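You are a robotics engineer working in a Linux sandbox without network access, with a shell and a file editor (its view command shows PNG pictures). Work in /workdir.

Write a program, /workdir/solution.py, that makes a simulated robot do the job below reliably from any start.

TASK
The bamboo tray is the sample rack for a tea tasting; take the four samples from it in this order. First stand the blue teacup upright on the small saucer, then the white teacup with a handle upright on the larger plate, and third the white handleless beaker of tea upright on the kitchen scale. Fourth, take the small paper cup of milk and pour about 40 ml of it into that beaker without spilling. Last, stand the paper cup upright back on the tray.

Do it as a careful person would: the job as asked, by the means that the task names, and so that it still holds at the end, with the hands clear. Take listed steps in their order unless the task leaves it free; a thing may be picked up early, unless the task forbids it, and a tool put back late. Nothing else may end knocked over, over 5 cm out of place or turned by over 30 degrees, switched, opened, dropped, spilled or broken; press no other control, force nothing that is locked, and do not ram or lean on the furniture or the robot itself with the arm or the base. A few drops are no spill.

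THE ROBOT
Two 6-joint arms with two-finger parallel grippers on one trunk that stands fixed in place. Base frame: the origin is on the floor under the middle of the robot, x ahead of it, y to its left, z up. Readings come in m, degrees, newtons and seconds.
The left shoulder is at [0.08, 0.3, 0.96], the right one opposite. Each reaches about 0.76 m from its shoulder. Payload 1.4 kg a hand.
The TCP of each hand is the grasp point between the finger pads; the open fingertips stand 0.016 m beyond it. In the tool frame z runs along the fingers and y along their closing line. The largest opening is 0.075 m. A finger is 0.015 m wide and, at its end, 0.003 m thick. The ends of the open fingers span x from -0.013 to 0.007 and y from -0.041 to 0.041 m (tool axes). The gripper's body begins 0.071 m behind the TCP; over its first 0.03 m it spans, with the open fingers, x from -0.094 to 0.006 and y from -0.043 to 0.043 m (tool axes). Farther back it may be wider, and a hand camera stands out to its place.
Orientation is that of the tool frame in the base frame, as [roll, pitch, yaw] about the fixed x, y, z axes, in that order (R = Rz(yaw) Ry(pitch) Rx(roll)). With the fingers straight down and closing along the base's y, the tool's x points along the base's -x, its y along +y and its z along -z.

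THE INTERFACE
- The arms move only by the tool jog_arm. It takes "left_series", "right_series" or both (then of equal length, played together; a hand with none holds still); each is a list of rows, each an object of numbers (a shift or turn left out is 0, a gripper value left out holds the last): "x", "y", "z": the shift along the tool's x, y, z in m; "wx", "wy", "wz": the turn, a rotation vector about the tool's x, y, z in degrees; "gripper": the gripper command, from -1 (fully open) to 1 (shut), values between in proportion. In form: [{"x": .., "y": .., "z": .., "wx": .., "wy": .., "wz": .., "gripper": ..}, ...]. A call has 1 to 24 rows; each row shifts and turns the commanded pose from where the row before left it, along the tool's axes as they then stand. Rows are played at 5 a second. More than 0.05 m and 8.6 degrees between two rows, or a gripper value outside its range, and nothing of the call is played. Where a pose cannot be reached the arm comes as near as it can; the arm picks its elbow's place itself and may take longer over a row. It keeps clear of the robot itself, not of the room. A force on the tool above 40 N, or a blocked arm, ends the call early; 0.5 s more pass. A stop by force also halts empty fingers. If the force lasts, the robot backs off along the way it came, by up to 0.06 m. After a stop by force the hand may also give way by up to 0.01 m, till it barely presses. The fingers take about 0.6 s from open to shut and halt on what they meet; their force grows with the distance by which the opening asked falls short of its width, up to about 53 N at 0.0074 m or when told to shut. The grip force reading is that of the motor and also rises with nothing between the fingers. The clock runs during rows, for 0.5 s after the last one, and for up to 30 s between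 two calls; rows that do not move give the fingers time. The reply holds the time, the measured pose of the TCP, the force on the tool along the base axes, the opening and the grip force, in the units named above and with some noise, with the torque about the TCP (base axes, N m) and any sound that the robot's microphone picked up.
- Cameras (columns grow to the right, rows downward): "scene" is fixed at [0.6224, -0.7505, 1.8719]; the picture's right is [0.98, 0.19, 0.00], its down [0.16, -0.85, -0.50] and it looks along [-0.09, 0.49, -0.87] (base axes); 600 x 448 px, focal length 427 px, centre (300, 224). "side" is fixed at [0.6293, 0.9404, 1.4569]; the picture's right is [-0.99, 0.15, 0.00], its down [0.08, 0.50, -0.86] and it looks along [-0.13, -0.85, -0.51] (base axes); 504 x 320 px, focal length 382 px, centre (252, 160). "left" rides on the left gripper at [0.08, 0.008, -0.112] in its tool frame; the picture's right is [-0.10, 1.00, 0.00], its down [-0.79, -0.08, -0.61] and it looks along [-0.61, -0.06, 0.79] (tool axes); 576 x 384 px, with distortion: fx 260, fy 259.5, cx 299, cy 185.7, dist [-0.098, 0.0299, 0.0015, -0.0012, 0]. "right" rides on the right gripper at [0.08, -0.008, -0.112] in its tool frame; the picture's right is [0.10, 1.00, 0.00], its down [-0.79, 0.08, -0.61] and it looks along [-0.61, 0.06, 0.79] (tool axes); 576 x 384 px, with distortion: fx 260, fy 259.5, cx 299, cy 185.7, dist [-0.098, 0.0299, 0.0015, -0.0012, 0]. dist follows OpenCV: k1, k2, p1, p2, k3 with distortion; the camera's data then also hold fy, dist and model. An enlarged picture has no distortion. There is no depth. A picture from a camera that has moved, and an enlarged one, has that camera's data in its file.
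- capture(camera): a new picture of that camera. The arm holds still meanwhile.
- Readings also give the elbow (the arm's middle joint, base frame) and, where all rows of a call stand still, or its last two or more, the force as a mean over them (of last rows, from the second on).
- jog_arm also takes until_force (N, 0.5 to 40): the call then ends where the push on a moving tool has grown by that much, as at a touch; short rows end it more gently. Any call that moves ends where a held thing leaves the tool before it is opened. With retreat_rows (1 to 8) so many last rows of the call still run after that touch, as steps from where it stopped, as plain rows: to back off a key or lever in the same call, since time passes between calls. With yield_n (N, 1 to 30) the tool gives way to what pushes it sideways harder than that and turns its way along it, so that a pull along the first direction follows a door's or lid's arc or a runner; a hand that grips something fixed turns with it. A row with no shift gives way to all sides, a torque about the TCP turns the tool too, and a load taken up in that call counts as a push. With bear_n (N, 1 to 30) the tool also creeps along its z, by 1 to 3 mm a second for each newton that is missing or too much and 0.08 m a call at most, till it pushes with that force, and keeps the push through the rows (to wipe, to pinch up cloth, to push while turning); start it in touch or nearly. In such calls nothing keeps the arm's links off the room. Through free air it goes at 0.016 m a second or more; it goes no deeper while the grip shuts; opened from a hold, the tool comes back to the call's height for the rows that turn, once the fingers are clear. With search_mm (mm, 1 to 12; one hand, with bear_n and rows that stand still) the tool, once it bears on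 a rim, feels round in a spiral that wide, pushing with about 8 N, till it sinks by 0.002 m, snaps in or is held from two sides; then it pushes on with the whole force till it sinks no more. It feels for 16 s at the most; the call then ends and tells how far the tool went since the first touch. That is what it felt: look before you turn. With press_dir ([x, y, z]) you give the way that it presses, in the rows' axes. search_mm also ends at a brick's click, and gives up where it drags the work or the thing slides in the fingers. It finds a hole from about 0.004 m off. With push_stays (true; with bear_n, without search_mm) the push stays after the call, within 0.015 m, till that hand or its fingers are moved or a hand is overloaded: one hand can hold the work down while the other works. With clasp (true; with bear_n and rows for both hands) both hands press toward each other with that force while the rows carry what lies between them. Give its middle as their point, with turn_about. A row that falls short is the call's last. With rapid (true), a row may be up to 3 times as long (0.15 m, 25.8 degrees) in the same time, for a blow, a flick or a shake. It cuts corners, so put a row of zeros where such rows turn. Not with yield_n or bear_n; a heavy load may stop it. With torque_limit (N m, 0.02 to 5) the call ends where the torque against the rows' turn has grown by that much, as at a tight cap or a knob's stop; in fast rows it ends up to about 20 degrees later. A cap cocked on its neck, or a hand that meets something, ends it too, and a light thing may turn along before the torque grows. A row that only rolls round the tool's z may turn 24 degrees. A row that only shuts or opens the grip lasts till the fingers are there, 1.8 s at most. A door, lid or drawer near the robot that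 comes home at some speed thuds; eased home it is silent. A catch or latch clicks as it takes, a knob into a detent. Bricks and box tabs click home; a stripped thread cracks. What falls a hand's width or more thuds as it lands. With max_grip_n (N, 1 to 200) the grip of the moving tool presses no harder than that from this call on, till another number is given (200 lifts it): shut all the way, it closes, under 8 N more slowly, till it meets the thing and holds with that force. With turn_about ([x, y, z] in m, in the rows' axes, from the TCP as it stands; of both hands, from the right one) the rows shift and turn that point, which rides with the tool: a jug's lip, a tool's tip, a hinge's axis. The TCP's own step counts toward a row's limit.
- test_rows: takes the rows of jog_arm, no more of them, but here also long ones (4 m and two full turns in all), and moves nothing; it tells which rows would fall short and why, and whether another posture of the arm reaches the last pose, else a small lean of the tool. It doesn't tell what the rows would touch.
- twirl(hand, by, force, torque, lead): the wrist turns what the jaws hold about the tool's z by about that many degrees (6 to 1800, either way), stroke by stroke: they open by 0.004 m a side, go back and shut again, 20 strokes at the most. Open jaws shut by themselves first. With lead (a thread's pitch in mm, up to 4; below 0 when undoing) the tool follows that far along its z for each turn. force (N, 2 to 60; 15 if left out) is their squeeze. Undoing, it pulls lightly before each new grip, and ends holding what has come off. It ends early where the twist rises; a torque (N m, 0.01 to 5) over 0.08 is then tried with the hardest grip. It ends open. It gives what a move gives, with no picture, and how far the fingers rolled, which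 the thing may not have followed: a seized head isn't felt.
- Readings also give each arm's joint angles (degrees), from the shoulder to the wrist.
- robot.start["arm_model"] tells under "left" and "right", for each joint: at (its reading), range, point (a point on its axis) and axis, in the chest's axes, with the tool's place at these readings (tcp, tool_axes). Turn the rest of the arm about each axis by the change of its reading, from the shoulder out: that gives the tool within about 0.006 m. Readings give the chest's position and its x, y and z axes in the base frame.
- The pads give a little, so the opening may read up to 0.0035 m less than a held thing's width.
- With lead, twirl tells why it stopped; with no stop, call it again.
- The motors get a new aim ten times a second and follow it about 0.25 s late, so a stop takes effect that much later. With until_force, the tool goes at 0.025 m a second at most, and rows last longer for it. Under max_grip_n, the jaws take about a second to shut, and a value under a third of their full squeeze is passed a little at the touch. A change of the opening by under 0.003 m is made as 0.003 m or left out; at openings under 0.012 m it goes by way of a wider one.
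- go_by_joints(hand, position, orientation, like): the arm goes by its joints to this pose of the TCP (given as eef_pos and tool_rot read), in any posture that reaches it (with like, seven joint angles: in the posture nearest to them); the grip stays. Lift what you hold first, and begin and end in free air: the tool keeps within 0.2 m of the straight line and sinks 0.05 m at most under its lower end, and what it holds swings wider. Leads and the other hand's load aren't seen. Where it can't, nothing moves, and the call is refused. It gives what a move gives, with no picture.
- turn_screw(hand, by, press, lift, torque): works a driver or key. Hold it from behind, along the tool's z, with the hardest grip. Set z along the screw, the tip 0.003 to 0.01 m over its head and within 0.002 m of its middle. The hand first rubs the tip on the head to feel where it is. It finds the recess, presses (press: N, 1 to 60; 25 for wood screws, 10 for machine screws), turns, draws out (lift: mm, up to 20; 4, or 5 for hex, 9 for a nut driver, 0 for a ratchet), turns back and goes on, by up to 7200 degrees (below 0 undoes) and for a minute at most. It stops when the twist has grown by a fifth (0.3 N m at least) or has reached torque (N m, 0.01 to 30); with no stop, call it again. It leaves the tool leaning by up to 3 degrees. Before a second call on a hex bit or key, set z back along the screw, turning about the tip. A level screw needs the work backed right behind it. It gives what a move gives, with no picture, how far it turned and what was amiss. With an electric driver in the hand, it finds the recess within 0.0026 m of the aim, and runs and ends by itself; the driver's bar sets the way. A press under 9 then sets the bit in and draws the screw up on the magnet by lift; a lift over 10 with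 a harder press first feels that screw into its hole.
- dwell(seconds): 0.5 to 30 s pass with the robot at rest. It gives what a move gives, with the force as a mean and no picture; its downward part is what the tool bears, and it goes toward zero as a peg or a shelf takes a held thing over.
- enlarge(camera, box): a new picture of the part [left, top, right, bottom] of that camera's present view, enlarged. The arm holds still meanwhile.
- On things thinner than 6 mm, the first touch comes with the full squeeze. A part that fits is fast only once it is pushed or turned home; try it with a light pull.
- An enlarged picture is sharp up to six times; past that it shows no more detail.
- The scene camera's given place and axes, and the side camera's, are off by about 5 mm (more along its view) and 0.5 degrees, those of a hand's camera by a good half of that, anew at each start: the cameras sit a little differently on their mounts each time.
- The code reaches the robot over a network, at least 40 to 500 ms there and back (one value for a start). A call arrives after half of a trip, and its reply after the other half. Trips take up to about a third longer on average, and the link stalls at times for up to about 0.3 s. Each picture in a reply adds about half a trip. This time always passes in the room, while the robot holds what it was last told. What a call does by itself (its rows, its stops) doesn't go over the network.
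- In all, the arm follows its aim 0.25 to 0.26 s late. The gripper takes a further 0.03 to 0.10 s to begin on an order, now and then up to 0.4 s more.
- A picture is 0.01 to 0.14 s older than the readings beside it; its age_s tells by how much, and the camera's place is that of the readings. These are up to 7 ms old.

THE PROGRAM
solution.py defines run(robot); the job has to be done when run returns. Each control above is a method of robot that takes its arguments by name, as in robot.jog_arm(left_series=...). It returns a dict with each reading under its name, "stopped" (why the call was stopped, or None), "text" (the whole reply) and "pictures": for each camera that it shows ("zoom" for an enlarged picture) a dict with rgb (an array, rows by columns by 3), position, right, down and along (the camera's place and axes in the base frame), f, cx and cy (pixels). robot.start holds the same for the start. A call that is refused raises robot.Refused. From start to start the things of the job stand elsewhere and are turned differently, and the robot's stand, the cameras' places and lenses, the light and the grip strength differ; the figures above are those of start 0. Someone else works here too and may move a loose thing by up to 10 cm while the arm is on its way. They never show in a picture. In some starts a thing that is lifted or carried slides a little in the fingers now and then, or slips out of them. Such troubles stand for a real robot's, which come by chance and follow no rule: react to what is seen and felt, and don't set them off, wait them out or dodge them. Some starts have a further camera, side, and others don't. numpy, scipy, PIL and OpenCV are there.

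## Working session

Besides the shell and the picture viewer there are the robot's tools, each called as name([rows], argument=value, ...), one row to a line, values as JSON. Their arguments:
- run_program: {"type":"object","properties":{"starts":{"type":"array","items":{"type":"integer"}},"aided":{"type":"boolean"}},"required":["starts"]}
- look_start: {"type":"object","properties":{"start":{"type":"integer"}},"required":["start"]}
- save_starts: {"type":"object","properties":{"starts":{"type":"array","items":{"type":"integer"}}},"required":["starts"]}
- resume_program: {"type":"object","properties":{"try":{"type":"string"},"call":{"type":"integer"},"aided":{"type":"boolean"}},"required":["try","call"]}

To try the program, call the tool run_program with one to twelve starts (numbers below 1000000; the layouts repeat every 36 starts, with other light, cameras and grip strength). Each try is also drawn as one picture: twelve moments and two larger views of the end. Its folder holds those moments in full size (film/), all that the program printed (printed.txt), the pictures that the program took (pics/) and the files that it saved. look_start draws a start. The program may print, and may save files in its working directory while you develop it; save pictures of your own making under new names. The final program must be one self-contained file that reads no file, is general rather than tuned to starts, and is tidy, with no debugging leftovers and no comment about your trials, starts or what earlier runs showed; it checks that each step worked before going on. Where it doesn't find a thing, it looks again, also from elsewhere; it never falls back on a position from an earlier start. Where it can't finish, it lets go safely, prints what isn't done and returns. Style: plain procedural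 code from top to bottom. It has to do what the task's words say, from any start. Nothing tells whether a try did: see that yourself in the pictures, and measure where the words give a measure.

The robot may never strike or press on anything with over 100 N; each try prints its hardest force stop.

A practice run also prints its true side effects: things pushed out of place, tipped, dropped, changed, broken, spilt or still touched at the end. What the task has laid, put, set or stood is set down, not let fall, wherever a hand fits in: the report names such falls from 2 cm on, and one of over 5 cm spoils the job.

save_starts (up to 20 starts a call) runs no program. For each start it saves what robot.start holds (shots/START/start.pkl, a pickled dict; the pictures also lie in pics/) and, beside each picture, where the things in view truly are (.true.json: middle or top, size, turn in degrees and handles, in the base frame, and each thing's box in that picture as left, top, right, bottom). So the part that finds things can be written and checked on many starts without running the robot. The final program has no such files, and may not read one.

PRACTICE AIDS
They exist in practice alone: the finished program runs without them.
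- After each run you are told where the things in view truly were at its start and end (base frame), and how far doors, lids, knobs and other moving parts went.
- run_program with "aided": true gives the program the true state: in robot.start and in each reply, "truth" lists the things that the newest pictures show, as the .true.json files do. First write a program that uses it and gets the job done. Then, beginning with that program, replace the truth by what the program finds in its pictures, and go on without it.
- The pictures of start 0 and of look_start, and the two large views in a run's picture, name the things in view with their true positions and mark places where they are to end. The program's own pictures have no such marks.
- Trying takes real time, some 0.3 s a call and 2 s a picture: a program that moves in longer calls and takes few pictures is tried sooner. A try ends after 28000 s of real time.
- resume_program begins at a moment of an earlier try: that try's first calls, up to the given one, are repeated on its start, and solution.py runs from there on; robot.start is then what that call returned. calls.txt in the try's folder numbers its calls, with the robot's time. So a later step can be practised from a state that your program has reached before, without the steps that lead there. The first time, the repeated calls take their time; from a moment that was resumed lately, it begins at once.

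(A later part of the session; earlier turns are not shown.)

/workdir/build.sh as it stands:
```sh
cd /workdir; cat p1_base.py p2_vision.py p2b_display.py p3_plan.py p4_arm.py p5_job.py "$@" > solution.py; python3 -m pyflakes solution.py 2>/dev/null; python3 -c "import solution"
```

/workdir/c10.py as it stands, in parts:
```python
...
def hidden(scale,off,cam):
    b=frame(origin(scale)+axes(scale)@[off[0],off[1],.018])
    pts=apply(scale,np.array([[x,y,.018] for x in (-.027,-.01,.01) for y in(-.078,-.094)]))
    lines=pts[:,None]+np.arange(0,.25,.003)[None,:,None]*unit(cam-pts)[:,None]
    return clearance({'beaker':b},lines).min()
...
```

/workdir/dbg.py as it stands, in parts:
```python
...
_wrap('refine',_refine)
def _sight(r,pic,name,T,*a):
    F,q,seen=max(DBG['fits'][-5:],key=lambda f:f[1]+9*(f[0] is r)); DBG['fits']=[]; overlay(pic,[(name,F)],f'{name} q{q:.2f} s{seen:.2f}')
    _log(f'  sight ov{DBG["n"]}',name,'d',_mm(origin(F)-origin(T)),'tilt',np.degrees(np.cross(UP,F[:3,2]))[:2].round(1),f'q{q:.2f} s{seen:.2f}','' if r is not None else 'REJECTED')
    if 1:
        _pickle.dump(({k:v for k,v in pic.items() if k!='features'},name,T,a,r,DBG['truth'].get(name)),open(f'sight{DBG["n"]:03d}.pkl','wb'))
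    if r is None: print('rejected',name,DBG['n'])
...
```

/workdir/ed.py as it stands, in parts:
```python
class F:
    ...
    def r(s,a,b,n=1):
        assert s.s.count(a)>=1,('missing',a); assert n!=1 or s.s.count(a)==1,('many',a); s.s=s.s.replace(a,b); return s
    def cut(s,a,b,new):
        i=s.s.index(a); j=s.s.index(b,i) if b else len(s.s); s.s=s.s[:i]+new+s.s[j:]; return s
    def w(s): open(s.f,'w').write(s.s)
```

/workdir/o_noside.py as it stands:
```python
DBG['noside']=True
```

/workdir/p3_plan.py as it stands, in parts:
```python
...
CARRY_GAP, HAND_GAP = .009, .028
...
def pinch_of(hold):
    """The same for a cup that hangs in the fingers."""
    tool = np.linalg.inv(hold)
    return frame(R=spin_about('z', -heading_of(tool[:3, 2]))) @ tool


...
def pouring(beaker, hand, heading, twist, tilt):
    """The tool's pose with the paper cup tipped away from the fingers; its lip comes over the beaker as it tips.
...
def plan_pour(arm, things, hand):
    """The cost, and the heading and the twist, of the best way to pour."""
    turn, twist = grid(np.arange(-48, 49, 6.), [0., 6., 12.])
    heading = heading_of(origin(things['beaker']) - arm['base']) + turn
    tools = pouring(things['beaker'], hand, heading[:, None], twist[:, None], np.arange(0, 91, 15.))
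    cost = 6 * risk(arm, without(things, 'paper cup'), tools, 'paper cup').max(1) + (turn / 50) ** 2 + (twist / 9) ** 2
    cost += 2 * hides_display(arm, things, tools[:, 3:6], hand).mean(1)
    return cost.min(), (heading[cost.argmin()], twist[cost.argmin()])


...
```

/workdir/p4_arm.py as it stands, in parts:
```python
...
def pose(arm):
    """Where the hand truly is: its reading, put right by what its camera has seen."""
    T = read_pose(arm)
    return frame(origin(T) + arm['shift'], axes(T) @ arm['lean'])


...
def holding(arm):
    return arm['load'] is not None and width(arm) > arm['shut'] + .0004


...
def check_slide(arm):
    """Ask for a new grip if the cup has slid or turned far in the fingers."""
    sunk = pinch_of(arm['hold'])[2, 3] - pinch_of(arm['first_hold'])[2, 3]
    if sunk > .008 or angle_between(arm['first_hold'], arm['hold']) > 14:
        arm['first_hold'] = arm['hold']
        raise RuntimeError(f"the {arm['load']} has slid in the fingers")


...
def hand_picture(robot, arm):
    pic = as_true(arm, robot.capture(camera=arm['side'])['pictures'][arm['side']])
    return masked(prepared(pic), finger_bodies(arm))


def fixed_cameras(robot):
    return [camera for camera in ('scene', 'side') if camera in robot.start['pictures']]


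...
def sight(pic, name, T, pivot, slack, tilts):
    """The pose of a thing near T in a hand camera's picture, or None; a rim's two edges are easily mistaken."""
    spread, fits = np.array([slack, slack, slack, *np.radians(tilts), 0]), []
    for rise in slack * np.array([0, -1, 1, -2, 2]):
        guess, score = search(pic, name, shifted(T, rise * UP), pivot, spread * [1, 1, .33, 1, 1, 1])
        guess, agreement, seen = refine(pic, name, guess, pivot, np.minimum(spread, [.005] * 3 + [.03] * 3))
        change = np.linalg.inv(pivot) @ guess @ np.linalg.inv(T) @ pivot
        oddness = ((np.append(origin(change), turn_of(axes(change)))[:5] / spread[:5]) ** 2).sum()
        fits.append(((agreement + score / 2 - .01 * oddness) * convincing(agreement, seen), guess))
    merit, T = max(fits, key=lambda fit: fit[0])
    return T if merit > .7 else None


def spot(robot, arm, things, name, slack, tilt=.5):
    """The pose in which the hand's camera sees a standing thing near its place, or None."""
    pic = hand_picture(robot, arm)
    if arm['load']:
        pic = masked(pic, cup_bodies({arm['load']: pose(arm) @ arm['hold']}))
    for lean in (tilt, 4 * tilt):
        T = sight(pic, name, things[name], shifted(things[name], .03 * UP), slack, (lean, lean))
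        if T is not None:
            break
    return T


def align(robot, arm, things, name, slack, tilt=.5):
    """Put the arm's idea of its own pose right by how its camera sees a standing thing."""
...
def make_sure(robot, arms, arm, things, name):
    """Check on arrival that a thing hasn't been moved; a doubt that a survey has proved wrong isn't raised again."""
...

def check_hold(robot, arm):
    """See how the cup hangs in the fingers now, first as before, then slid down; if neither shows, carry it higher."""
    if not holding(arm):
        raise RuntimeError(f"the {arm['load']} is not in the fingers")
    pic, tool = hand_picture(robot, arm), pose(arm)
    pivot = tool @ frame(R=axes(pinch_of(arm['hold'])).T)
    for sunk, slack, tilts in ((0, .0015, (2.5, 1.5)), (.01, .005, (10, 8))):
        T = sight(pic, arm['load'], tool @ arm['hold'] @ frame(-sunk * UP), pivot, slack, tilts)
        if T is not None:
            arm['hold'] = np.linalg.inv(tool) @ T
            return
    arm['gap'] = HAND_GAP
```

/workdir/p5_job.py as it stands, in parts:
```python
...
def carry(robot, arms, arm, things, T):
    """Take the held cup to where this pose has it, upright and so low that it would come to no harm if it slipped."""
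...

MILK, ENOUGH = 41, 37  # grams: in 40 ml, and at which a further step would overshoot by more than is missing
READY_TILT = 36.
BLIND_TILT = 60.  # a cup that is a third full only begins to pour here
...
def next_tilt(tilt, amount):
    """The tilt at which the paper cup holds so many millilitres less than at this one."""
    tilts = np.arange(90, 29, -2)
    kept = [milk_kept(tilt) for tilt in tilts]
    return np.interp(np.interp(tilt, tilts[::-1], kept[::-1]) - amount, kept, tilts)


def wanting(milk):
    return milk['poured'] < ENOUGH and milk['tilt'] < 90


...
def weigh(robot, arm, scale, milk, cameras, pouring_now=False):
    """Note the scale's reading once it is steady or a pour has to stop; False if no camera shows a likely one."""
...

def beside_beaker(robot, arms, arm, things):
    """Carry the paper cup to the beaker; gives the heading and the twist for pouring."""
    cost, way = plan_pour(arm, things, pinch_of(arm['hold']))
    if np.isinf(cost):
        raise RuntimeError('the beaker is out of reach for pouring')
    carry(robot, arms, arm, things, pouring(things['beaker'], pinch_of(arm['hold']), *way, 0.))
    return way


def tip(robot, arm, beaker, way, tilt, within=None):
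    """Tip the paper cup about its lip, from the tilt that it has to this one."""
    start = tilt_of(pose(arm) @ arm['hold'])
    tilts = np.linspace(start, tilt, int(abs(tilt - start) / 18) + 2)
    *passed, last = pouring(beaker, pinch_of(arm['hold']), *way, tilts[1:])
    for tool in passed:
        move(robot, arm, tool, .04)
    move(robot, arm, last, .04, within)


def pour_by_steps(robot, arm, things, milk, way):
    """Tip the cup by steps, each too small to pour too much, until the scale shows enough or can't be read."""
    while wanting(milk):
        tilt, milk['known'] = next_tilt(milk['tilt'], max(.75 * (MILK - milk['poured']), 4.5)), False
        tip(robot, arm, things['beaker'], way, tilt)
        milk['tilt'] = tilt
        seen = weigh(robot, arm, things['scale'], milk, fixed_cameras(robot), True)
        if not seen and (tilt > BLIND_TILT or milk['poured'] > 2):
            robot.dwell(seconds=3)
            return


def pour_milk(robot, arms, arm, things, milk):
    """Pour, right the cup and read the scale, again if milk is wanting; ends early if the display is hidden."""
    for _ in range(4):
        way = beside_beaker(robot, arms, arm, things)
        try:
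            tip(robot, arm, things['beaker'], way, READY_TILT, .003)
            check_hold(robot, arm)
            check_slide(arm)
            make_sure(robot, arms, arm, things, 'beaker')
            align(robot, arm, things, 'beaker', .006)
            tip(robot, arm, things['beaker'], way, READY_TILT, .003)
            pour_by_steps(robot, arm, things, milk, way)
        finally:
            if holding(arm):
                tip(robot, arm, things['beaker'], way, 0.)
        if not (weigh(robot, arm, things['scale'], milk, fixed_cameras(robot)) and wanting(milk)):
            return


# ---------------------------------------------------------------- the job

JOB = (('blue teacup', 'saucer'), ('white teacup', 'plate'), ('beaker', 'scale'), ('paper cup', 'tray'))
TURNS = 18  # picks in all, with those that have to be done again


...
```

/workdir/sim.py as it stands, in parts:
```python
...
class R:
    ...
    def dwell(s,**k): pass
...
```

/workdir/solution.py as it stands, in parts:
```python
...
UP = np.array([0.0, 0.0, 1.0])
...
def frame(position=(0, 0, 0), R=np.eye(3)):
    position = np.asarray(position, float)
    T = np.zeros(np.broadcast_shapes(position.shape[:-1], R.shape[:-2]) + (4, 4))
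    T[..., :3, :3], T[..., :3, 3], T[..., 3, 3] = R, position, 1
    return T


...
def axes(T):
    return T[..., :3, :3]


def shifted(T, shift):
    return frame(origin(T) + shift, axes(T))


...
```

```bash
cd /workdir && mkdir -p old/ctx8 && cp p*.py dbg.py sim.py old/ctx8/ && cat > e2.py <<'EOF'
from ed import F
f=F('p4_arm.py')
f.r('''    """The pose of a thing near T in a hand camera's picture, or None; a rim's two edges are easily mistaken."""''',
    '''    """Like locate, for a hand camera's picture; it starts from several heights, as a rim's two edges look alike."""''')
f.r('''    merit, T = max(fits, key=lambda fit: fit[0])
    return T if merit > .7 else None
''','''    merit, T = max(fits, key=lambda fit: fit[0])
    return merit * (merit > .7), T
''')
f.r('''        T = sight(pic, name, things[name], shifted(things[name], .03 * UP), slack, (lean, lean))
        if T is not None:
            break
    return T
''','''        merit, T = sight(pic, name, things[name], shifted(things[name], .03 * UP), slack, (lean, lean))
        if merit:
            return T
    return None
''')
f.cut('def check_hold(',None,'''def check_hold(robot, arm):
    """See how the cup hangs in the fingers now, as before or slid down; if neither shows, carry it higher."""
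    if not holding(arm):
        raise RuntimeError(f"the {arm['load']} is not in the fingers")
    pic, tool = hand_picture(robot, arm), pose(arm)
    cup, pivot = tool @ arm['hold'], tool @ frame(R=axes(pinch_of(arm['hold'])).T)
    merit, T = sight(pic, arm['load'], cup, pivot, .0015, (2.5, 1.5))
    if merit < 1.25:
        slid = sight(pic, arm['load'], cup @ frame(-.01 * UP), pivot, .005, (10, 8))
        merit, T = slid if slid[0] > merit + .12 else (merit, T)
    if merit:
        arm['hold'] = np.linalg.inv(tool) @ T
    else:
        arm['gap'] = HAND_GAP
''')
f.w()
f=F('p3_plan.py')
f.r("[0., 6., 12.])","[0., 6., 12., 18.])").w()
f=F('p5_job.py')
f.r("MILK, ENOUGH = 41, 37  # grams: in 40 ml, and at which a further step would overshoot by more than is missing",
    "ENOUGH = 36  # grams of milk; a little more follows, and the least that can be added would overshoot 40 ml")
f.cut('def beside_beaker(','def tip(','''def beside_beaker(robot, arms, arm, things):
    """Carry the paper cup to the beaker; gives the heading and the twist for pouring, which are chosen anew there."""
    for _ in range(2):
        cost, way = plan_pour(arm, things, pinch_of(arm['hold']))
        if np.isinf(cost):
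            raise RuntimeError('the beaker is out of reach for pouring')
        carry(robot, arms, arm, things, pouring(things['beaker'], pinch_of(arm['hold']), *way, 0.))
    return way


''')
f.cut('def pour_by_steps(','# ---------------------------------------------------------------- the job','''def pour_by_steps(robot, arm, things, milk, way):
    """Tip the cup by steps, each too small to pour too much, until the scale shows enough or can't be read."""
    tilt = max(milk['tilt'] - 4, READY_TILT)
    while wanting(milk):
        further = tilt > milk['tilt']
        milk['known'] = False
        tip(robot, arm, things['beaker'], way, tilt)
        milk['tilt'] = max(milk['tilt'], tilt)
        if not weigh(robot, arm, things['scale'], milk, fixed_cameras(robot), True):
            if further and (tilt > BLIND_TILT or milk['poured'] > 2):
                robot.dwell(seconds=3)
                return
            tilt = milk['tilt']
        tilt = next_tilt(tilt, np.clip(ENOUGH + 2 - milk['poured'], 4.5, 31))


def pour_milk(robot, arms, arm, things, milk):
    """Pour, right the cup and read the scale, again if milk is wanting; ends early if the display is hidden."""
    way = beside_beaker(robot, arms, arm, things)
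    for _ in range(4):
        try:
            tip(robot, arm, things['beaker'], way, READY_TILT, .003)
            check_hold(robot, arm)
            check_slide(arm)
            make_sure(robot, arms, arm, things, 'beaker')
            align(robot, arm, things, 'beaker', .006)
            tip(robot, arm, things['beaker'], way, READY_TILT, .003)
            pour_by_steps(robot, arm, things, milk, way)
        finally:
            if holding(arm):
                tip(robot, arm, things['beaker'], way, 0.)
        if not (weigh(robot, arm, things['scale'], milk, fixed_cameras(robot)) and wanting(milk)):
            return


''')
f.w()
f=F('dbg.py')
f.r("def _sight(r,pic,name,T,*a):\n","def _sight(r,pic,name,T,*a):\n    merit,r=r[0],(r[1] if r[0] else None)\n").r("f'q{q:.2f} s{seen:.2f}','' if r is not None","f'q{q:.2f} s{seen:.2f} m{merit:.2f}','' if r is not None").w()
EOF
python3 e2.py && sh build.sh && awk 'length>120' solution.py; cat sim.py | head -90
```

```text
import sys
exec(open('lib.py').read())
class R:
    Refused=KeyError
    def dwell(s,**k): pass
S={}
def setread(arm,T,w=None):
    s=arm['side']; r=dict(arm['reading']); r[s+'_eef_pos']=origin(T)-arm['shift']; r[s+'_tool_rot']=Rotation.from_matrix(axes(T)@arm['lean'].T).as_euler('xyz',degrees=True)
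    if w is not None: r[s+'_width']=w
    arm['reading']=r
def play(robot,arm,commands):
    S['over']=max(S.get('over',0),-joint_room(arm,commands).min())
    steps=np.linalg.inv([arm['command'],*commands[:-1]])@commands
    assert len(commands)<=24 and np.linalg.norm(origin(steps),axis=1).max()<.05 and np.degrees(np.linalg.norm(turn_of(axes(steps)),axis=1)).max()<8.6,('rows',np.linalg.norm(origin(steps),axis=1).max(),np.degrees(np.linalg.norm(turn_of(axes(steps)),axis=1)).max())
    S['calls']+=1
    for C in commands:
        T=frame(origin(C)+arm['shift'],axes(C)@arm['lean'])
        for _ in range(3):
            A=aim(arm,T,nominal_trim(arm['load'])*(.6 if sys._getframe(2).f_code.co_name=='pick' else 1)); T=frame(origin(T)+origin(C)-origin(A),axes(C)@axes(A).T@axes(T))
        S['trace'].append((arm['side'],arm['load'],T,T@arm['hold'] if arm['load'] else None,joint_room(arm,C),sys._getframe(1).f_code.co_name+'<'+sys._getframe(2).f_code.co_name,clearance(without(S['W'],arm['load'],S['target']),apply(T,HAND[:,:3]),HAND[:,3])))
        if S['target']: S['room']=min(S['room'],joint_room(arm,C))
        W=without(S['W'],arm['load'],S['target'])
        S['gap']=min(S['gap'],clearance(W,apply(T,HAND[:,:3]),HAND[:,3]))
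        if arm['load']:
            c=T@arm['hold']; S['cgap']=min(S['cgap'],clearance(without(W,*FLATS),apply(c,cup_points(arm['load'])))); S['x']=min(S['x'],c[0,3])
            if arm['load']!='paper cup': S['z']=max(S['z'],c[2,3])
    arm['command']=commands[-1]; setread(arm,T)
def grip(robot,arm,o,force=0):
    setread(arm,pose(arm),max(o,.006*(S['target'] is not None)))
    if o and arm['load']: c=pose(arm)@arm['hold']; S['W'][arm['load']]=frame(origin(c),spin_about('z',heading_of(c[:3,0])))
def survey(robot,arms,things,needed):
    things.update(without(S['W'],*[a['load'] for a in arms])); return []
def lower(robot,arm,tool): move(robot,arm,tool,.04,.002)
def weigh(robot,arm,scale,milk,cams,now=False):
    own=cams==[arm['side']]; S['own']=S.get('own',0)+own
    if not own:
        if arm['load']: hid=hides_display(arm,S['W'],pose(arm)[None],pinch_of(arm['hold']))[0]
        else: hid=hiding(S['W'],origin(S['W']['beaker']),arm['cameras']).min()>=1
        if hid or os.environ.get('OWN'): return False
    else:
        e=apply(pose(arm),HAND[-1:,:3]); d=e[0]-apply(scale,DISPLAY).mean(0)
        if S['own']==1: S['txt']+=f" LOOK h{hiding(S['W'],origin(S['W']['beaker']),e)[0]:.1f} d{np.linalg.norm(d):.2f} e{np.degrees(np.arcsin(unit(d)[2])):.0f}"
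    milk.update(before=300,poured=round(max(0,98-milk_kept(milk['tilt']))),known=not now); return True
_pick=pick
def pick(robot,arms,things,name,*a):
    S['target']=name; arm=_pick(robot,arms,things,name,*a); z=pose(arm)[:3,2]; S['txt']+=f" {arm['side'][0]}{np.degrees(np.arcsin(-z[2])):.0f}"; return arm
_beside=beside_beaker
def beside_beaker(robot,arms,arm,things):
    h=_beside(robot,arms,arm,things); hand=pinch_of(arm['hold']); S['txt']+=f" [tw{h[1]:.0f} s{np.sign(hand[1,3]):.0f} hid{hides_display(arm,things,pouring(things['beaker'],hand,*h,np.array([45.,60,75])),hand).sum()}]"; return h
align=in_place=lambda *a:True
hand_picture=recognise=check_hold=calibrate_mount=fixed_picture=enlarged=prepared=lambda *a:None
turned_to_handle=lambda pic,things,name:things[name]
def trial(s,change=None):
    r=R(); r.start=load(s)
    if os.environ.get('NOSIDE'): r.start['pictures'].pop('side')
    W=world(s)
    if change: change(W)
    S.update(trace=[],W0=dict(W),W=W,room=1,gap=1,cgap=1,x=1,z=0,target=None,txt='',calls=0,own=0,sag=.6); out=[]
    globals()['print']=lambda *a:out.append(' '.join(map(str,a))); t0=time.time()
    try: run(r)
    finally: del globals()['print']
    msgs=list(dict.fromkeys(o for o in out if 'gained' not in o))
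    return f"{S['txt'][:110]} room {S['room']*1e3:.0f} gap {S['gap']*1e3:.0f} cgap {S['cgap']*1e3:.0f} x {S['x']*1e3:.0f} z {S['z']*1e3:.0f} calls {S['calls']} {time.time()-t0:.0f}s",msgs
def plot(s):
    im=np.full((440,760,3),255,np.uint8); P=lambda p:(int((.72-p[1])*560),int((.95-p[0])*560))
    cv2.line(im,P([.37,1]),P([.37,-1]),(0,0,0))
    for n,T in S['W0'].items():
        if n in SLAB: a,b=SLAB[n][:2]; cv2.polylines(im,[np.array([P(p) for p in apply(T,np.array([[a,b,0],[a,-b,0],[-a,-b,0],[-a,b,0]]))])],True,(0,0,0))
        else: cv2.circle(im,P(origin(T)),int(PROFILE[n][-1][0]*560),(0,0,0))
    for side,load,T,c,*_ in S['trace']:
        if load: cv2.circle(im,P(origin(c)),2 if c[2,3]<.955 else 4,[(255,0,0),(0,150,0),(200,0,200),(0,0,255)][CUPS.index(load)],-1)
    for y in(.3,-.3): cv2.circle(im,P([.2,y]),4,(0,0,0),-1)
    cv2.putText(im,str(s),(5,25),0,.8,(0,0,0),2); return im
if __name__=='__main__':
    ims=[]
    for s in [int(a) for a in sys.argv[1:]] or range(20):
        r=trial(s); tr=[t for t in S['trace'] if 'wake' not in t[5]][30:]; a=min(tr,key=lambda t:t[4]); b=min(tr,key=lambda t:t[6]); g={n:clearance({n:T},apply(b[2],HAND[:,:3])[:,None],HAND[:,3,None]) for n,T in without(dict(S['W0'],**{'blue teacup':S['W']['blue teacup']}),b[1]).items()}; n=min(g,key=lambda n:g[n].min()); print(s,*r,a[1],a[5],'|',b[1],n,g[n].argmin()); ims.append(plot(s))
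    cv2.imwrite('v/a.png',mont(ims[:6],2))
```

```bash
cd /workdir && (NOSIDE=1 python3 sim.py 1 9 12 6 2 > s_a.txt 2>&1 & python3 sim.py 4 10 16 17 13 > s_b.txt 2>&1; wait); cat s_a.txt s_b.txt | cut -c1-260; sh build.sh dbg.py o_noside.py
```

```text
1  r45 r32 l34 l30 [tw0 s-1 hid0] room 19 gap 8 cgap 20 x 430 z 937 calls 186 13s [] white teacup move<carry | white teacup tray 19
9  r45 r30 l42 l45 [tw0 s-1 hid3] l45 [tw0 s-1 hid3] room 9 gap 6 cgap 17 x 473 z 952 calls 255 18s [] None move<pick | white teacup tray 19
12  r45 r31 l46 LOOK h0.0 d0.34 e44 l45 [tw0 s-1 hid3] l45 [tw0 s-1 hid3] room 12 gap 18 cgap 18 x 444 z 937 calls 277 20s [] white teacup move<step_to | white teacup tray 19
6  r45 r33 l40 l45 [tw0 s-1 hid3] room 14 gap 15 cgap 18 x 478 z 937 calls 204 13s [] None travel<pick | white teacup blue teacup 19
2  r45 r32 l40 l40 [tw0 s-1 hid2] room 14 gap 14 cgap 20 x 466 z 944 calls 199 13s [] None travel<pick | white teacup tray 19
4  r45 r33 l38 l42 [tw0 s-1 hid0] room 11 gap 20 cgap 19 x 474 z 937 calls 196 15s [] white teacup move<step_to | white teacup tray 19
10  r45 r32 l40 l45 [tw0 s-1 hid2] room 14 gap 12 cgap 19 x 485 z 937 calls 198 14s [] None travel<pick | white teacup blue teacup 19
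16  r45 r41 l42 l38 [tw0 s-1 hid0] room 22 gap 22 cgap 20 x 417 z 937 calls 182 15s [] None move<pick | white teacup plate 0
17  r45 r35 l46 l45 [tw0 s-1 hid0] room 18 gap 22 cgap 18 x 437 z 938 calls 197 16s [] white teacup move<step_to | white teacup plate 0
13  r45 r33 l36 l36 [tw0 s-1 hid0] room 11 gap 21 cgap 19 x 463 z 937 calls 192 15s [] white teacup move<carry | beaker tray 0
```

```bash
cd /workdir && grep -H "TRUTH MOVED" runs/*/log.txt | cut -c1-110 | head -60
```

```text
runs/013_start7/log.txt:[38 54s]   TRUTH MOVED blue teacup [ 7  0 -4]
runs/014_start10/log.txt:[34 54s]   TRUTH MOVED blue teacup [10  3 -4]
runs/014_start14/log.txt:[34 53s]   TRUTH MOVED blue teacup [ 6  5 -4]
runs/014_start3/log.txt:[37 50s]   TRUTH MOVED blue teacup [ 6  1 -6]
runs/015_start16/log.txt:[37 54s]   TRUTH MOVED blue teacup [ 7  2 -4]
runs/015_start9/log.txt:[36 57s]   TRUTH MOVED blue teacup [ 6  4 -4]
runs/019_start17/log.txt:[49 86s]   TRUTH MOVED blue teacup [ 7  2 -4]
runs/019_start17/log.txt:[477 659s]   TRUTH MOVED beaker [-2 10  0]
runs/019_start74/log.txt:[36 58s]   TRUTH MOVED blue teacup [ 9  4 -5]
runs/019_start91/log.txt:[38 72s]   TRUTH MOVED blue teacup [ 7  2 -6]
runs/019_start91/log.txt:[137 225s]   TRUTH MOVED blue teacup [ 9  5 -5]
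runs/020_start109/log.txt:[37 68s]   TRUTH MOVED blue teacup [ 7  3 -4]
runs/021_start109/log.txt:[46 87s]   TRUTH MOVED blue teacup [ 6  2 -5]
runs/021_start114/log.txt:[41 72s]   TRUTH MOVED blue teacup [ 9  3 -2]
runs/022_start190/log.txt:[39 67s]   TRUTH MOVED blue teacup [ 8  3 -5]
runs/022_start190/log.txt:[232 301s]   TRUTH MOVED paper cup [-2 12  0]
runs/022_start190/log.txt:[232 301s]   TRUTH MOVED tray [ 1 15  0]
runs/022_start190/log.txt:[233 302s]   TRUTH MOVED tray [ 8 11  0]
runs/022_start190/log.txt:[239 308s]   TRUTH MOVED paper cup [-9 14  0]
runs/022_start190/log.txt:[239 308s]   TRUTH MOVED tray [-4 19  0]
runs/022_start192/log.txt:[40 66s]   TRUTH MOVED blue teacup [ 5  0 -6]
runs/022_start194/log.txt:[106 140s]   TRUTH MOVED white teacup [ 1 -4 -7]
runs/026_start109/log.txt:[40 79s]   TRUTH MOVED blue teacup [ 7  4 -2]
runs/026_start182/log.txt:[39 83s]   TRUTH MOVED blue teacup [ 7  4 -5]
runs/026_start187/log.txt:[40 78s]   TRUTH MOVED blue teacup [ 7  1 -5]
runs/026_start6/log.txt:[38 60s]   TRUTH MOVED blue teacup [ 7  3 -4]
```

run_program(starts=[109,120,189,217,223,225,228,229,230,231], aided=true)

```text
start 109: the program ran to its end; ended at 700 s after 493 calls; force stops 0; side effects: none; picture: runs/027_start109/film.png
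truly, at the start (base frame, m): teacup middle [0.5, -0.022, 0.947], turned -90.0 degrees; saucer middle [0.431, -0.273, 0.918], turned 178.0 degrees; teacup middle [0.65, -0.022, 0.947], turned -90.0 degrees; side plate middle [0.725, -0.29, 0.92], turned -145.0 degrees; china beaker middle [0.65, 0.16, 0.955], turned 90.0 degrees; kitchen scale middle [0.731, 0.434, 0.919], turned 124.0 degrees; small paper cup middle [0.5, 0.16, 0.965], turned 90.0 degrees; bamboo tray middle [0.58, 0.07, 0.918], turned 90.0 degrees; left crockery cupboard door middle [0.427, 0.354, 0.51], turned to 0.0 degrees (shut 0.0, open 108.0); right crockery cupboard door middle [0.427, -0.094, 0.51], turned to 0.0 degrees (shut 0.0, open 108.0)
truly, at the end (base frame, m): teacup middle [0.426, -0.283, 0.945], turned -88.0 degrees; saucer middle [0.431, -0.273, 0.918], turned 178.0 degrees; teacup middle [0.712, -0.305, 0.947], turned -112.0 degrees; side plate middle [0.725, -0.29, 0.92], turned -145.0 degrees; china beaker middle [0.687, 0.423, 0.967], turned 128.0 degrees; kitchen scale middle [0.731, 0.434, 0.919], turned 124.0 degrees; small paper cup middle [0.572, 0.059, 0.965], turned 76.0 degrees; bamboo tray middle [0.58, 0.07, 0.918], turned 90.0 degrees; kettle switch middle [0.601, -0.717, 0.948], turned to 0.0 degrees (shut 0.0, open 14.0)
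truly, parts that move: left crockery cupboard door turns from 0 (shut) to 108 (open) degrees: 0 at the start, 0 to 0 on the way, 0 at the end; right crockery cupboard door turns from 0 (shut) to 108 (open) degrees: 0 at the start, 0 to 0 on the way, 0 at the end; kettle lid turns from 0 (shut) to 82 (open) degrees: -0 at the start, -0 to -0 on the way, -0 at the end; kitchen scale tare button slides from 0 (shut) to 2 (open) mm: -0 at the start, -0 to -0 on the way, -0 at the end; kettle switch turns from 0 (shut) to 14 (open) degrees: 0 at the start, 0 to 0 on the way, 0 at the end
[40]   TRUTH MOVED blue teacup [ 8  4 -3]
rejected beaker 36
rejected beaker 37
rejected beaker 38
rejected beaker 39
Interrupted: the beaker is out of reach for pouring.
[286] PUT BACK
The scale gained 37 g of milk.
[493] END real 1243 blue [-5  3  4] t0 white[-8 -3  6] t0 beake[-44 -11  18] t0 paper[ -8 -11   6] t0

start 120: the program ran to its end; ended at 896 s after 749 calls; force stops 0; side effects: none; picture: runs/027_start120/film.png
truly, at the start (base frame, m): teacup middle [0.45, -0.072, 0.947], turned -90.0 degrees; saucer middle [0.474, -0.26, 0.918], turned 83.0 degrees; teacup middle [0.6, -0.072, 0.947], turned -90.0 degrees; side plate middle [0.74, -0.382, 0.92], turned 173.0 degrees; china beaker middle [0.6, 0.11, 0.955], turned 90.0 degrees; kitchen scale middle [0.447, 0.41, 0.919], turned -167.0 degrees; small paper cup middle [0.45, 0.11, 0.965], turned 90.0 degrees; bamboo tray middle [0.53, 0.02, 0.918], turned 90.0 degrees; kitchen scale tare button middle [0.374, 0.482, 0.929], slid to -0.0 (shut 0.0, open 0.002); kettle switch middle [0.551, -0.767, 0.948], turned to 0.0 degrees (shut 0.0, open 14.0)
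truly, at the end (base frame, m): teacup middle [0.473, -0.274, 0.945], turned -103.0 degrees; saucer middle [0.474, -0.26, 0.918], turned 83.0 degrees; teacup middle [0.724, -0.401, 0.947], turned -101.0 degrees; side plate middle [0.74, -0.382, 0.92], turned 173.0 degrees; china beaker middle [0.459, 0.393, 0.967], turned 124.0 degrees; kitchen scale middle [0.447, 0.41, 0.919], turned -167.0 degrees; small paper cup middle [0.527, 0.01, 0.965], turned 69.0 degrees; bamboo tray middle [0.53, 0.02, 0.918], turned 90.0 degrees; kitchen scale tare button middle [0.374, 0.482, 0.929], slid to -0.0 (shut 0.0, open 0.002)
truly, parts that move: kitchen scale tare button slides from 0 (shut) to 2 (open) mm: -0 at the start, -0 to -0 on the way, -0 at the end; kettle switch turns from 0 (shut) to 14 (open) degrees: 0 at the start, 0 to 0 on the way, 0 at the end; kettle lid turns from 0 (shut) to 82 (open) degrees: -0 at the start, -0 to -0 on the way, -0 at the end
The scale gained 46 g of milk.
[749] END real 1568 blue [ 2 -1  4] t0 white[-14  -6   6] t0 beake[ 12 -17  18] t0 paper[ -3 -10   6] t0

start 189: the program ran to its end; ended at 783 s after 651 calls; force stops 0; side effects: none; picture: runs/027_start189/film.png
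truly, at the start (base frame, m): teacup middle [0.5, 0.028, 0.947], turned -90.0 degrees; saucer middle [0.474, -0.248, 0.918], turned -75.0 degrees; teacup middle [0.65, 0.028, 0.947], turned -90.0 degrees; side plate middle [0.696, -0.232, 0.92], turned -105.0 degrees; china beaker middle [0.65, 0.21, 0.955], turned 90.0 degrees; kitchen scale middle [0.499, 0.449, 0.919], turned 14.0 degrees; small paper cup middle [0.5, 0.21, 0.965], turned 90.0 degrees; bamboo tray middle [0.58, 0.12, 0.918], turned 90.0 degrees; kitchen scale tare button middle [0.574, 0.38, 0.929], slid to -0.0 (shut 0.0, open 0.002); left crockery cupboard door middle [0.427, 0.404, 0.51], turned to 0.0 degrees (shut 0.0, open 108.0); top supply unit drawer middle [0.625, -0.58, 0.779], slid to 0.0 (shut 0.0, open 0.475)
truly, at the end (base frame, m): teacup middle [0.474, -0.258, 0.945], turned -96.0 degrees; saucer middle [0.474, -0.248, 0.918], turned -75.0 degrees; teacup middle [0.689, -0.233, 0.947], turned -131.0 degrees; side plate middle [0.696, -0.232, 0.92], turned -105.0 degrees; china beaker middle [0.483, 0.487, 0.967], turned 137.0 degrees; kitchen scale middle [0.499, 0.449, 0.919], turned 14.0 degrees; small paper cup middle [0.587, 0.129, 0.965], turned 70.0 degrees; bamboo tray middle [0.58, 0.12, 0.918], turned 90.0 degrees; kitchen scale tare button middle [0.574, 0.38, 0.929], slid to -0.0 (shut 0.0, open 0.002); kettle switch middle [0.601, -0.667, 0.948], turned to 0.0 degrees (shut 0.0, open 14.0)
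truly, parts that move: kitchen scale tare button slides from 0 (shut) to 2 (open) mm: -0 at the start, -0 to -0 on the way, -0 at the end; left crockery cupboard door turns from 0 (shut) to 108 (open) degrees: 0 at the start, 0 to 0 on the way, 0 at the end; top supply unit drawer slides from 0 (shut) to 475 (open) mm: 0 at the start, 0 to 0 on the way, 0 at the end; kettle switch turns from 0 (shut) to 14 (open) degrees: 0 at the start, 0 to 0 on the way, 0 at the end; kettle lid turns from 0 (shut) to 82 (open) degrees: -0 at the start, -0 to -0 on the way, -0 at the end
[44]   !! jog_arm stopped in row 4 (right hand): the held thing left the tool; the comma None
Interrupted: the right arm stopped short: stopped in row 4 (right hand): the held thing left the tool; the commanded pose is now the measured one.
[71]   TRUTH MOVED blue teacup [ 8  5 -2]
rejected beaker 41
Interrupted: the beaker has slid in the fingers.
[241] PUT BACK
The scale gained 44 g of milk.
[651] END real 1516 blue [1 3 4] t0 white[2 9 6] t0 beake[-16  38  18] t0 paper[7 9 6] t0

start 217: the program ran to its end; ended at 852 s after 602 calls; force stops 0; side effects: none; picture: runs/027_start217/film.png
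truly, at the start (base frame, m): teacup middle [0.5, -0.022, 0.947], turned -90.0 degrees; saucer middle [0.431, -0.273, 0.918], turned 178.0 degrees; teacup middle [0.65, -0.022, 0.947], turned -90.0 degrees; side plate middle [0.725, -0.29, 0.92], turned -145.0 degrees; china beaker middle [0.65, 0.16, 0.955], turned 90.0 degrees; kitchen scale middle [0.731, 0.434, 0.919], turned 124.0 degrees; small paper cup middle [0.5, 0.16, 0.965], turned 90.0 degrees; bamboo tray middle [0.58, 0.07, 0.918], turned 90.0 degrees; left crockery cupboard door middle [0.427, 0.354, 0.51], turned to 0.0 degrees (shut 0.0, open 108.0); right crockery cupboard door middle [0.427, -0.094, 0.51], turned to 0.0 degrees (shut 0.0, open 108.0)
truly, at the end (base frame, m): teacup middle [0.43, -0.285, 0.945], turned -93.0 degrees; saucer middle [0.431, -0.273, 0.918], turned 178.0 degrees; teacup middle [0.713, -0.306, 0.947], turned -97.0 degrees; side plate middle [0.725, -0.29, 0.92], turned -145.0 degrees; china beaker middle [0.689, 0.419, 0.967], turned 132.0 degrees; kitchen scale middle [0.731, 0.434, 0.919], turned 124.0 degrees; small paper cup middle [0.575, 0.064, 0.965], turned 52.0 degrees; bamboo tray middle [0.58, 0.07, 0.918], turned 90.0 degrees; kettle switch middle [0.601, -0.717, 0.948], turned to 0.0 degrees (shut 0.0, open 14.0)
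truly, parts that move: left crockery cupboard door turns from 0 (shut) to 108 (open) degrees: 0 at the start, 0 to 0 on the way, 0 at the end; right crockery cupboard door turns from 0 (shut) to 108 (open) degrees: 0 at the start, 0 to 0 on the way, 0 at the end; kettle lid turns from 0 (shut) to 82 (open) degrees: -0 at the start, -0 to -0 on the way, -0 at the end; kitchen scale tare button slides from 0 (shut) to 2 (open) mm: -0 at the start, -0 to -0 on the way, -0 at the end; kettle switch turns from 0 (shut) to 14 (open) degrees: 0 at the start, 0 to 0 on the way, 0 at the end
[36]   TRUTH MOVED blue teacup [ 7  3 -5]
rejected beaker 37
rejected beaker 38
rejected beaker 40
Interrupted: the paper cup has slid in the fingers.
[287] PUT BACK
Interrupted: the left arm can't reach so far.
[377] PUT BACK
Interrupted: the paper cup has slid in the fingers.
[395] PUT BACK
The scale gained 38 g of milk.
[602] END real 1462 blue [0 1 4] t0 white[-10  -3   6] t0 beake[-42 -15  18] t0 paper[-5 -6  6] t0

start 223: the program ran to its end; ended at 532 s after 435 calls; force stops 0; side effects: none; picture: runs/027_start223/film.png
truly, at the start (base frame, m): teacup middle [0.45, -0.022, 0.947], turned -90.0 degrees; saucer middle [0.458, -0.288, 0.918], turned 15.0 degrees; teacup middle [0.6, -0.022, 0.947], turned -90.0 degrees; side plate middle [0.77, -0.249, 0.92], turned -97.0 degrees; china beaker middle [0.6, 0.16, 0.955], turned 90.0 degrees; kitchen scale middle [0.617, 0.396, 0.919], turned -68.0 degrees; small paper cup middle [0.45, 0.16, 0.965], turned 90.0 degrees; bamboo tray middle [0.53, 0.07, 0.918], turned 90.0 degrees; kitchen scale tare button middle [0.558, 0.313, 0.929], slid to -0.0 (shut 0.0, open 0.002); kettle switch middle [0.551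, -0.717, 0.948], turned to 0.0 degrees (shut 0.0, open 14.0)
truly, at the end (base frame, m): teacup middle [0.455, -0.299, 0.945], turned -106.0 degrees; saucer middle [0.458, -0.288, 0.918], turned 15.0 degrees; teacup middle [0.752, -0.257, 0.947], turned -90.0 degrees; side plate middle [0.77, -0.249, 0.92], turned -97.0 degrees; china beaker middle [0.629, 0.395, 0.967], turned 126.0 degrees; kitchen scale middle [0.617, 0.396, 0.919], turned -68.0 degrees; small paper cup middle [0.538, 0.07, 0.965], turned 86.0 degrees; bamboo tray middle [0.53, 0.07, 0.918], turned 90.0 degrees; kitchen scale tare button middle [0.558, 0.313, 0.929], slid to -0.0 (shut 0.0, open 0.002); kettle switch middle [0.551, -0.717, 0.948], turned to 0.0 degrees (shut 0.0, open 14.0); kettle lid middle [0.649, -0.665, 1.125], turned to -0.0 degrees (shut 0.0, open 82.0); kettle middle [0.648, -0.693, 1.024], turned -90.0 degrees
truly, parts that move: kitchen scale tare button slides from 0 (shut) to 2 (open) mm: -0 at the start, -0 to -0 on the way, -0 at the end; kettle switch turns from 0 (shut) to 14 (open) degrees: 0 at the start, 0 to 0 on the way, 0 at the end; kettle lid turns from 0 (shut) to 82 (open) degrees: -0 at the start, -0 to -0 on the way, -0 at the end
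The scale gained 39 g of milk.
[435] END real 1052 blue [1 1 4] t0 white[-18   5   6] t0 beake[12 -1 18] t0 paper[8 0 6] t0

start 225: the program ran to its end; ended at 513 s after 449 calls; force stops 0; side effects: none; picture: runs/027_start225/film.png
truly, at the start (base frame, m): teacup middle [0.5, 0.028, 0.947], turned -90.0 degrees; saucer middle [0.474, -0.248, 0.918], turned -75.0 degrees; teacup middle [0.65, 0.028, 0.947], turned -90.0 degrees; side plate middle [0.696, -0.232, 0.92], turned -105.0 degrees; china beaker middle [0.65, 0.21, 0.955], turned 90.0 degrees; kitchen scale middle [0.499, 0.449, 0.919], turned 14.0 degrees; small paper cup middle [0.5, 0.21, 0.965], turned 90.0 degrees; bamboo tray middle [0.58, 0.12, 0.918], turned 90.0 degrees; kitchen scale tare button middle [0.574, 0.38, 0.929], slid to -0.0 (shut 0.0, open 0.002); left crockery cupboard door middle [0.427, 0.404, 0.51], turned to 0.0 degrees (shut 0.0, open 108.0); top supply unit drawer middle [0.625, -0.58, 0.779], slid to 0.0 (shut 0.0, open 0.475)
truly, at the end (base frame, m): teacup middle [0.461, -0.258, 0.945], turned -95.0 degrees; saucer middle [0.473, -0.248, 0.918], turned -75.0 degrees; teacup middle [0.687, -0.24, 0.947], turned -127.0 degrees; side plate middle [0.696, -0.232, 0.92], turned -105.0 degrees; china beaker middle [0.508, 0.47, 0.967], turned 128.0 degrees; kitchen scale middle [0.499, 0.449, 0.919], turned 14.0 degrees; small paper cup middle [0.578, 0.126, 0.965], turned 75.0 degrees; bamboo tray middle [0.58, 0.12, 0.918], turned 90.0 degrees; kitchen scale tare button middle [0.574, 0.38, 0.929], slid to -0.0 (shut 0.0, open 0.002); kettle switch middle [0.601, -0.667, 0.948], turned to 0.0 degrees (shut 0.0, open 14.0)
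truly, parts that move: kitchen scale tare button slides from 0 (shut) to 2 (open) mm: -0 at the start, -0 to -0 on the way, -0 at the end; left crockery cupboard door turns from 0 (shut) to 108 (open) degrees: 0 at the start, 0 to 0 on the way, 0 at the end; top supply unit drawer slides from 0 (shut) to 475 (open) mm: 0 at the start, 0 to 0 on the way, 0 at the end; kettle switch turns from 0 (shut) to 14 (open) degrees: 0 at the start, 0 to 0 on the way, 0 at the end; kettle lid turns from 0 (shut) to 82 (open) degrees: -0 at the start, -0 to -0 on the way, -0 at the end
[39]   TRUTH MOVED blue teacup [ 6  1 -8]
Interrupted: the paper cup has slid in the fingers.
[359] PUT BACK
The scale gained 43 g of milk.
[449] END real 1006 blue [-11   3   4] t0 white[-1  2  6] t0 beake[ 9 21 18] t0 paper[-2  6  6] t0

start 228: the program ran to its end; ended at 511 s after 422 calls; force stops 0; side effects: none; picture: runs/027_start228/film.png
truly, at the start (base frame, m): teacup middle [0.45, -0.072, 0.947], turned -90.0 degrees; saucer middle [0.474, -0.26, 0.918], turned 83.0 degrees; teacup middle [0.6, -0.072, 0.947], turned -90.0 degrees; side plate middle [0.74, -0.382, 0.92], turned 173.0 degrees; china beaker middle [0.6, 0.11, 0.955], turned 90.0 degrees; kitchen scale middle [0.447, 0.41, 0.919], turned -167.0 degrees; small paper cup middle [0.45, 0.11, 0.965], turned 90.0 degrees; bamboo tray middle [0.53, 0.02, 0.918], turned 90.0 degrees; kitchen scale tare button middle [0.374, 0.482, 0.929], slid to -0.0 (shut 0.0, open 0.002); kettle switch middle [0.551, -0.767, 0.948], turned to 0.0 degrees (shut 0.0, open 14.0)
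truly, at the end (base frame, m): teacup middle [0.473, -0.271, 0.945], turned -102.0 degrees; saucer middle [0.474, -0.26, 0.918], turned 83.0 degrees; teacup middle [0.724, -0.392, 0.947], turned -102.0 degrees; side plate middle [0.74, -0.382, 0.92], turned 173.0 degrees; china beaker middle [0.462, 0.394, 0.967], turned 126.0 degrees; kitchen scale middle [0.447, 0.41, 0.919], turned -167.0 degrees; small paper cup middle [0.531, 0.026, 0.965], turned 82.0 degrees; bamboo tray middle [0.53, 0.02, 0.918], turned 90.0 degrees; kitchen scale tare button middle [0.374, 0.482, 0.929], slid to -0.0 (shut 0.0, open 0.002)
truly, parts that move: kitchen scale tare button slides from 0 (shut) to 2 (open) mm: -0 at the start, -0 to -0 on the way, -0 at the end; kettle switch turns from 0 (shut) to 14 (open) degrees: 0 at the start, 0 to 0 on the way, 0 at the end; kettle lid turns from 0 (shut) to 82 (open) degrees: -0 at the start, -0 to -0 on the way, -0 at the end
The scale gained 42 g of milk.
[422] END real 937 blue [2 2 4] t0 white[-13   3   6] t0 beake[ 15 -16  18] t0 paper[1 6 6] t0

start 229: the program ran to its end; ended at 703 s after 570 calls; force stops 0; side effects: none; picture: runs/027_start229/film.png
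truly, at the start (base frame, m): teacup middle [0.5, -0.122, 0.947], turned -90.0 degrees; saucer middle [0.476, -0.452, 0.918], turned -37.0 degrees; teacup middle [0.65, -0.122, 0.947], turned -90.0 degrees; side plate middle [0.721, -0.38, 0.92], turned 30.0 degrees; china beaker middle [0.65, 0.06, 0.955], turned 90.0 degrees; kitchen scale middle [0.711, 0.367, 0.919], turned 109.0 degrees; small paper cup middle [0.5, 0.06, 0.965], turned 90.0 degrees; bamboo tray middle [0.58, -0.03, 0.918], turned 90.0 degrees; left crockery cupboard door middle [0.427, 0.254, 0.51], turned to 0.0 degrees (shut 0.0, open 108.0); right crockery cupboard door middle [0.427, -0.194, 0.51], turned to 0.0 degrees (shut 0.0, open 108.0)
truly, at the end (base frame, m): teacup middle [0.471, -0.464, 0.945], turned -118.0 degrees; saucer middle [0.476, -0.452, 0.918], turned -37.0 degrees; teacup middle [0.711, -0.392, 0.947], turned -100.0 degrees; side plate middle [0.721, -0.38, 0.92], turned 30.0 degrees; china beaker middle [0.665, 0.357, 0.967], turned 113.0 degrees; kitchen scale middle [0.711, 0.367, 0.919], turned 109.0 degrees; small paper cup middle [0.59, -0.031, 0.965], turned 79.0 degrees; bamboo tray middle [0.58, -0.03, 0.918], turned 90.0 degrees
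truly, parts that move: left crockery cupboard door turns from 0 (shut) to 108 (open) degrees: 0 at the start, 0 to 0 on the way, 0 at the end; right crockery cupboard door turns from 0 (shut) to 108 (open) degrees: 0 at the start, 0 to 0 on the way, 0 at the end; kettle lid turns from 0 (shut) to 82 (open) degrees: -0 at the start, -0 to -0 on the way, -0 at the end; kettle switch turns from 0 (shut) to 14 (open) degrees: 0 at the start, 0 to 0 on the way, 0 at the end; kitchen scale tare button slides from 0 (shut) to 2 (open) mm: -0 at the start, -0 to -0 on the way, -0 at the end
The scale gained 38 g of milk.
[570] END real 1347 blue [ 1 -1  4] t0 white[-8  1  6] t0 beake[-46 -10  18] t0 paper[10 -1  6] t0

start 230: the program ran to its end; ended at 566 s after 493 calls; force stops 0; side effects: none; picture: runs/027_start230/film.png
truly, at the start (base frame, m): teacup middle [0.5, -0.022, 0.947], turned -90.0 degrees; saucer middle [0.495, -0.231, 0.918], turned -37.0 degrees; teacup middle [0.65, -0.022, 0.947], turned -90.0 degrees; side plate middle [0.733, -0.309, 0.92], turned 116.0 degrees; china beaker middle [0.65, 0.16, 0.955], turned 90.0 degrees; kitchen scale middle [0.567, 0.5, 0.919], turned -17.0 degrees; small paper cup middle [0.5, 0.16, 0.965], turned 90.0 degrees; bamboo tray middle [0.58, 0.07, 0.918], turned 90.0 degrees; kitchen scale tare button middle [0.594, 0.401, 0.929], slid to -0.0 (shut 0.0, open 0.002); left crockery cupboard door middle [0.427, 0.354, 0.51], turned to 0.0 degrees (shut 0.0, open 108.0); right crockery cupboard door middle [0.427, -0.094, 0.51], turned to 0.0 degrees (shut 0.0, open 108.0)
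truly, at the end (base frame, m): teacup middle [0.489, -0.243, 0.945], turned -92.0 degrees; saucer middle [0.495, -0.231, 0.918], turned -37.0 degrees; teacup middle [0.708, -0.32, 0.947], turned -117.0 degrees; side plate middle [0.733, -0.309, 0.92], turned 116.0 degrees; china beaker middle [0.57, 0.51, 0.967], turned 131.0 degrees; kitchen scale middle [0.567, 0.5, 0.919], turned -17.0 degrees; small paper cup middle [0.588, 0.066, 0.965], turned 82.0 degrees; bamboo tray middle [0.58, 0.07, 0.918], turned 90.0 degrees; kitchen scale tare button middle [0.594, 0.401, 0.929], slid to -0.0 (shut 0.0, open 0.002)
truly, parts that move: kitchen scale tare button slides from 0 (shut) to 2 (open) mm: -0 at the start, -0 to -0 on the way, -0 at the end; left crockery cupboard door turns from 0 (shut) to 108 (open) degrees: 0 at the start, 0 to 0 on the way, 0 at the end; right crockery cupboard door turns from 0 (shut) to 108 (open) degrees: 0 at the start, 0 to 0 on the way, 0 at the end; kettle lid turns from 0 (shut) to 82 (open) degrees: -0 at the start, -0 to -0 on the way, -0 at the end
The scale gained 44 g of milk.
[493] END real 1044 blue [-6  1  4] t0 white[-19   1   6] t0 beake[ 3 10 18] t0 paper[ 8 -4  6] t0

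start 231: the program ran to its end; ended at 498 s after 421 calls; force stops 0; side effects: none; picture: runs/027_start231/film.png
truly, at the start (base frame, m): teacup middle [0.5, -0.022, 0.947], turned -90.0 degrees; saucer middle [0.428, -0.303, 0.918], turned 175.0 degrees; teacup middle [0.65, -0.022, 0.947], turned -90.0 degrees; side plate middle [0.709, -0.388, 0.92], turned -136.0 degrees; china beaker middle [0.65, 0.16, 0.955], turned 90.0 degrees; kitchen scale middle [0.573, 0.446, 0.919], turned 84.0 degrees; small paper cup middle [0.5, 0.16, 0.965], turned 90.0 degrees; bamboo tray middle [0.58, 0.07, 0.918], turned 90.0 degrees; left crockery cupboard door middle [0.427, 0.354, 0.51], turned to 0.0 degrees (shut 0.0, open 108.0); kitchen scale tare button middle [0.664, 0.492, 0.929], slid to -0.0 (shut 0.0, open 0.002); right crockery cupboard door middle [0.427, -0.094, 0.51], turned to 0.0 degrees (shut 0.0, open 108.0)
truly, at the end (base frame, m): teacup middle [0.425, -0.314, 0.945], turned -104.0 degrees; saucer middle [0.428, -0.303, 0.918], turned 175.0 degrees; teacup middle [0.707, -0.394, 0.947], turned -118.0 degrees; side plate middle [0.709, -0.388, 0.92], turned -136.0 degrees; china beaker middle [0.555, 0.429, 0.967], turned 123.0 degrees; kitchen scale middle [0.573, 0.446, 0.919], turned 84.0 degrees; small paper cup middle [0.576, 0.081, 0.965], turned 83.0 degrees; bamboo tray middle [0.58, 0.07, 0.918], turned 90.0 degrees; kitchen scale tare button middle [0.664, 0.492, 0.929], slid to -0.0 (shut 0.0, open 0.002)
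truly, parts that move: left crockery cupboard door turns from 0 (shut) to 108 (open) degrees: 0 at the start, 0 to 0 on the way, 0 at the end; kitchen scale tare button slides from 0 (shut) to 2 (open) mm: -0 at the start, -0 to -0 on the way, -0 at the end; right crockery cupboard door turns from 0 (shut) to 108 (open) degrees: 0 at the start, 0 to 0 on the way, 0 at the end; kettle lid turns from 0 (shut) to 82 (open) degrees: -0 at the start, -0 to -0 on the way, -0 at the end
rejected white teacup 18
The scale gained 37 g of milk.
[421] END real 900 blue [0 2 4] t0 white[4 5 6] t0 beake[-18 -17  18] t0 paper[-4 11  6] t0
```

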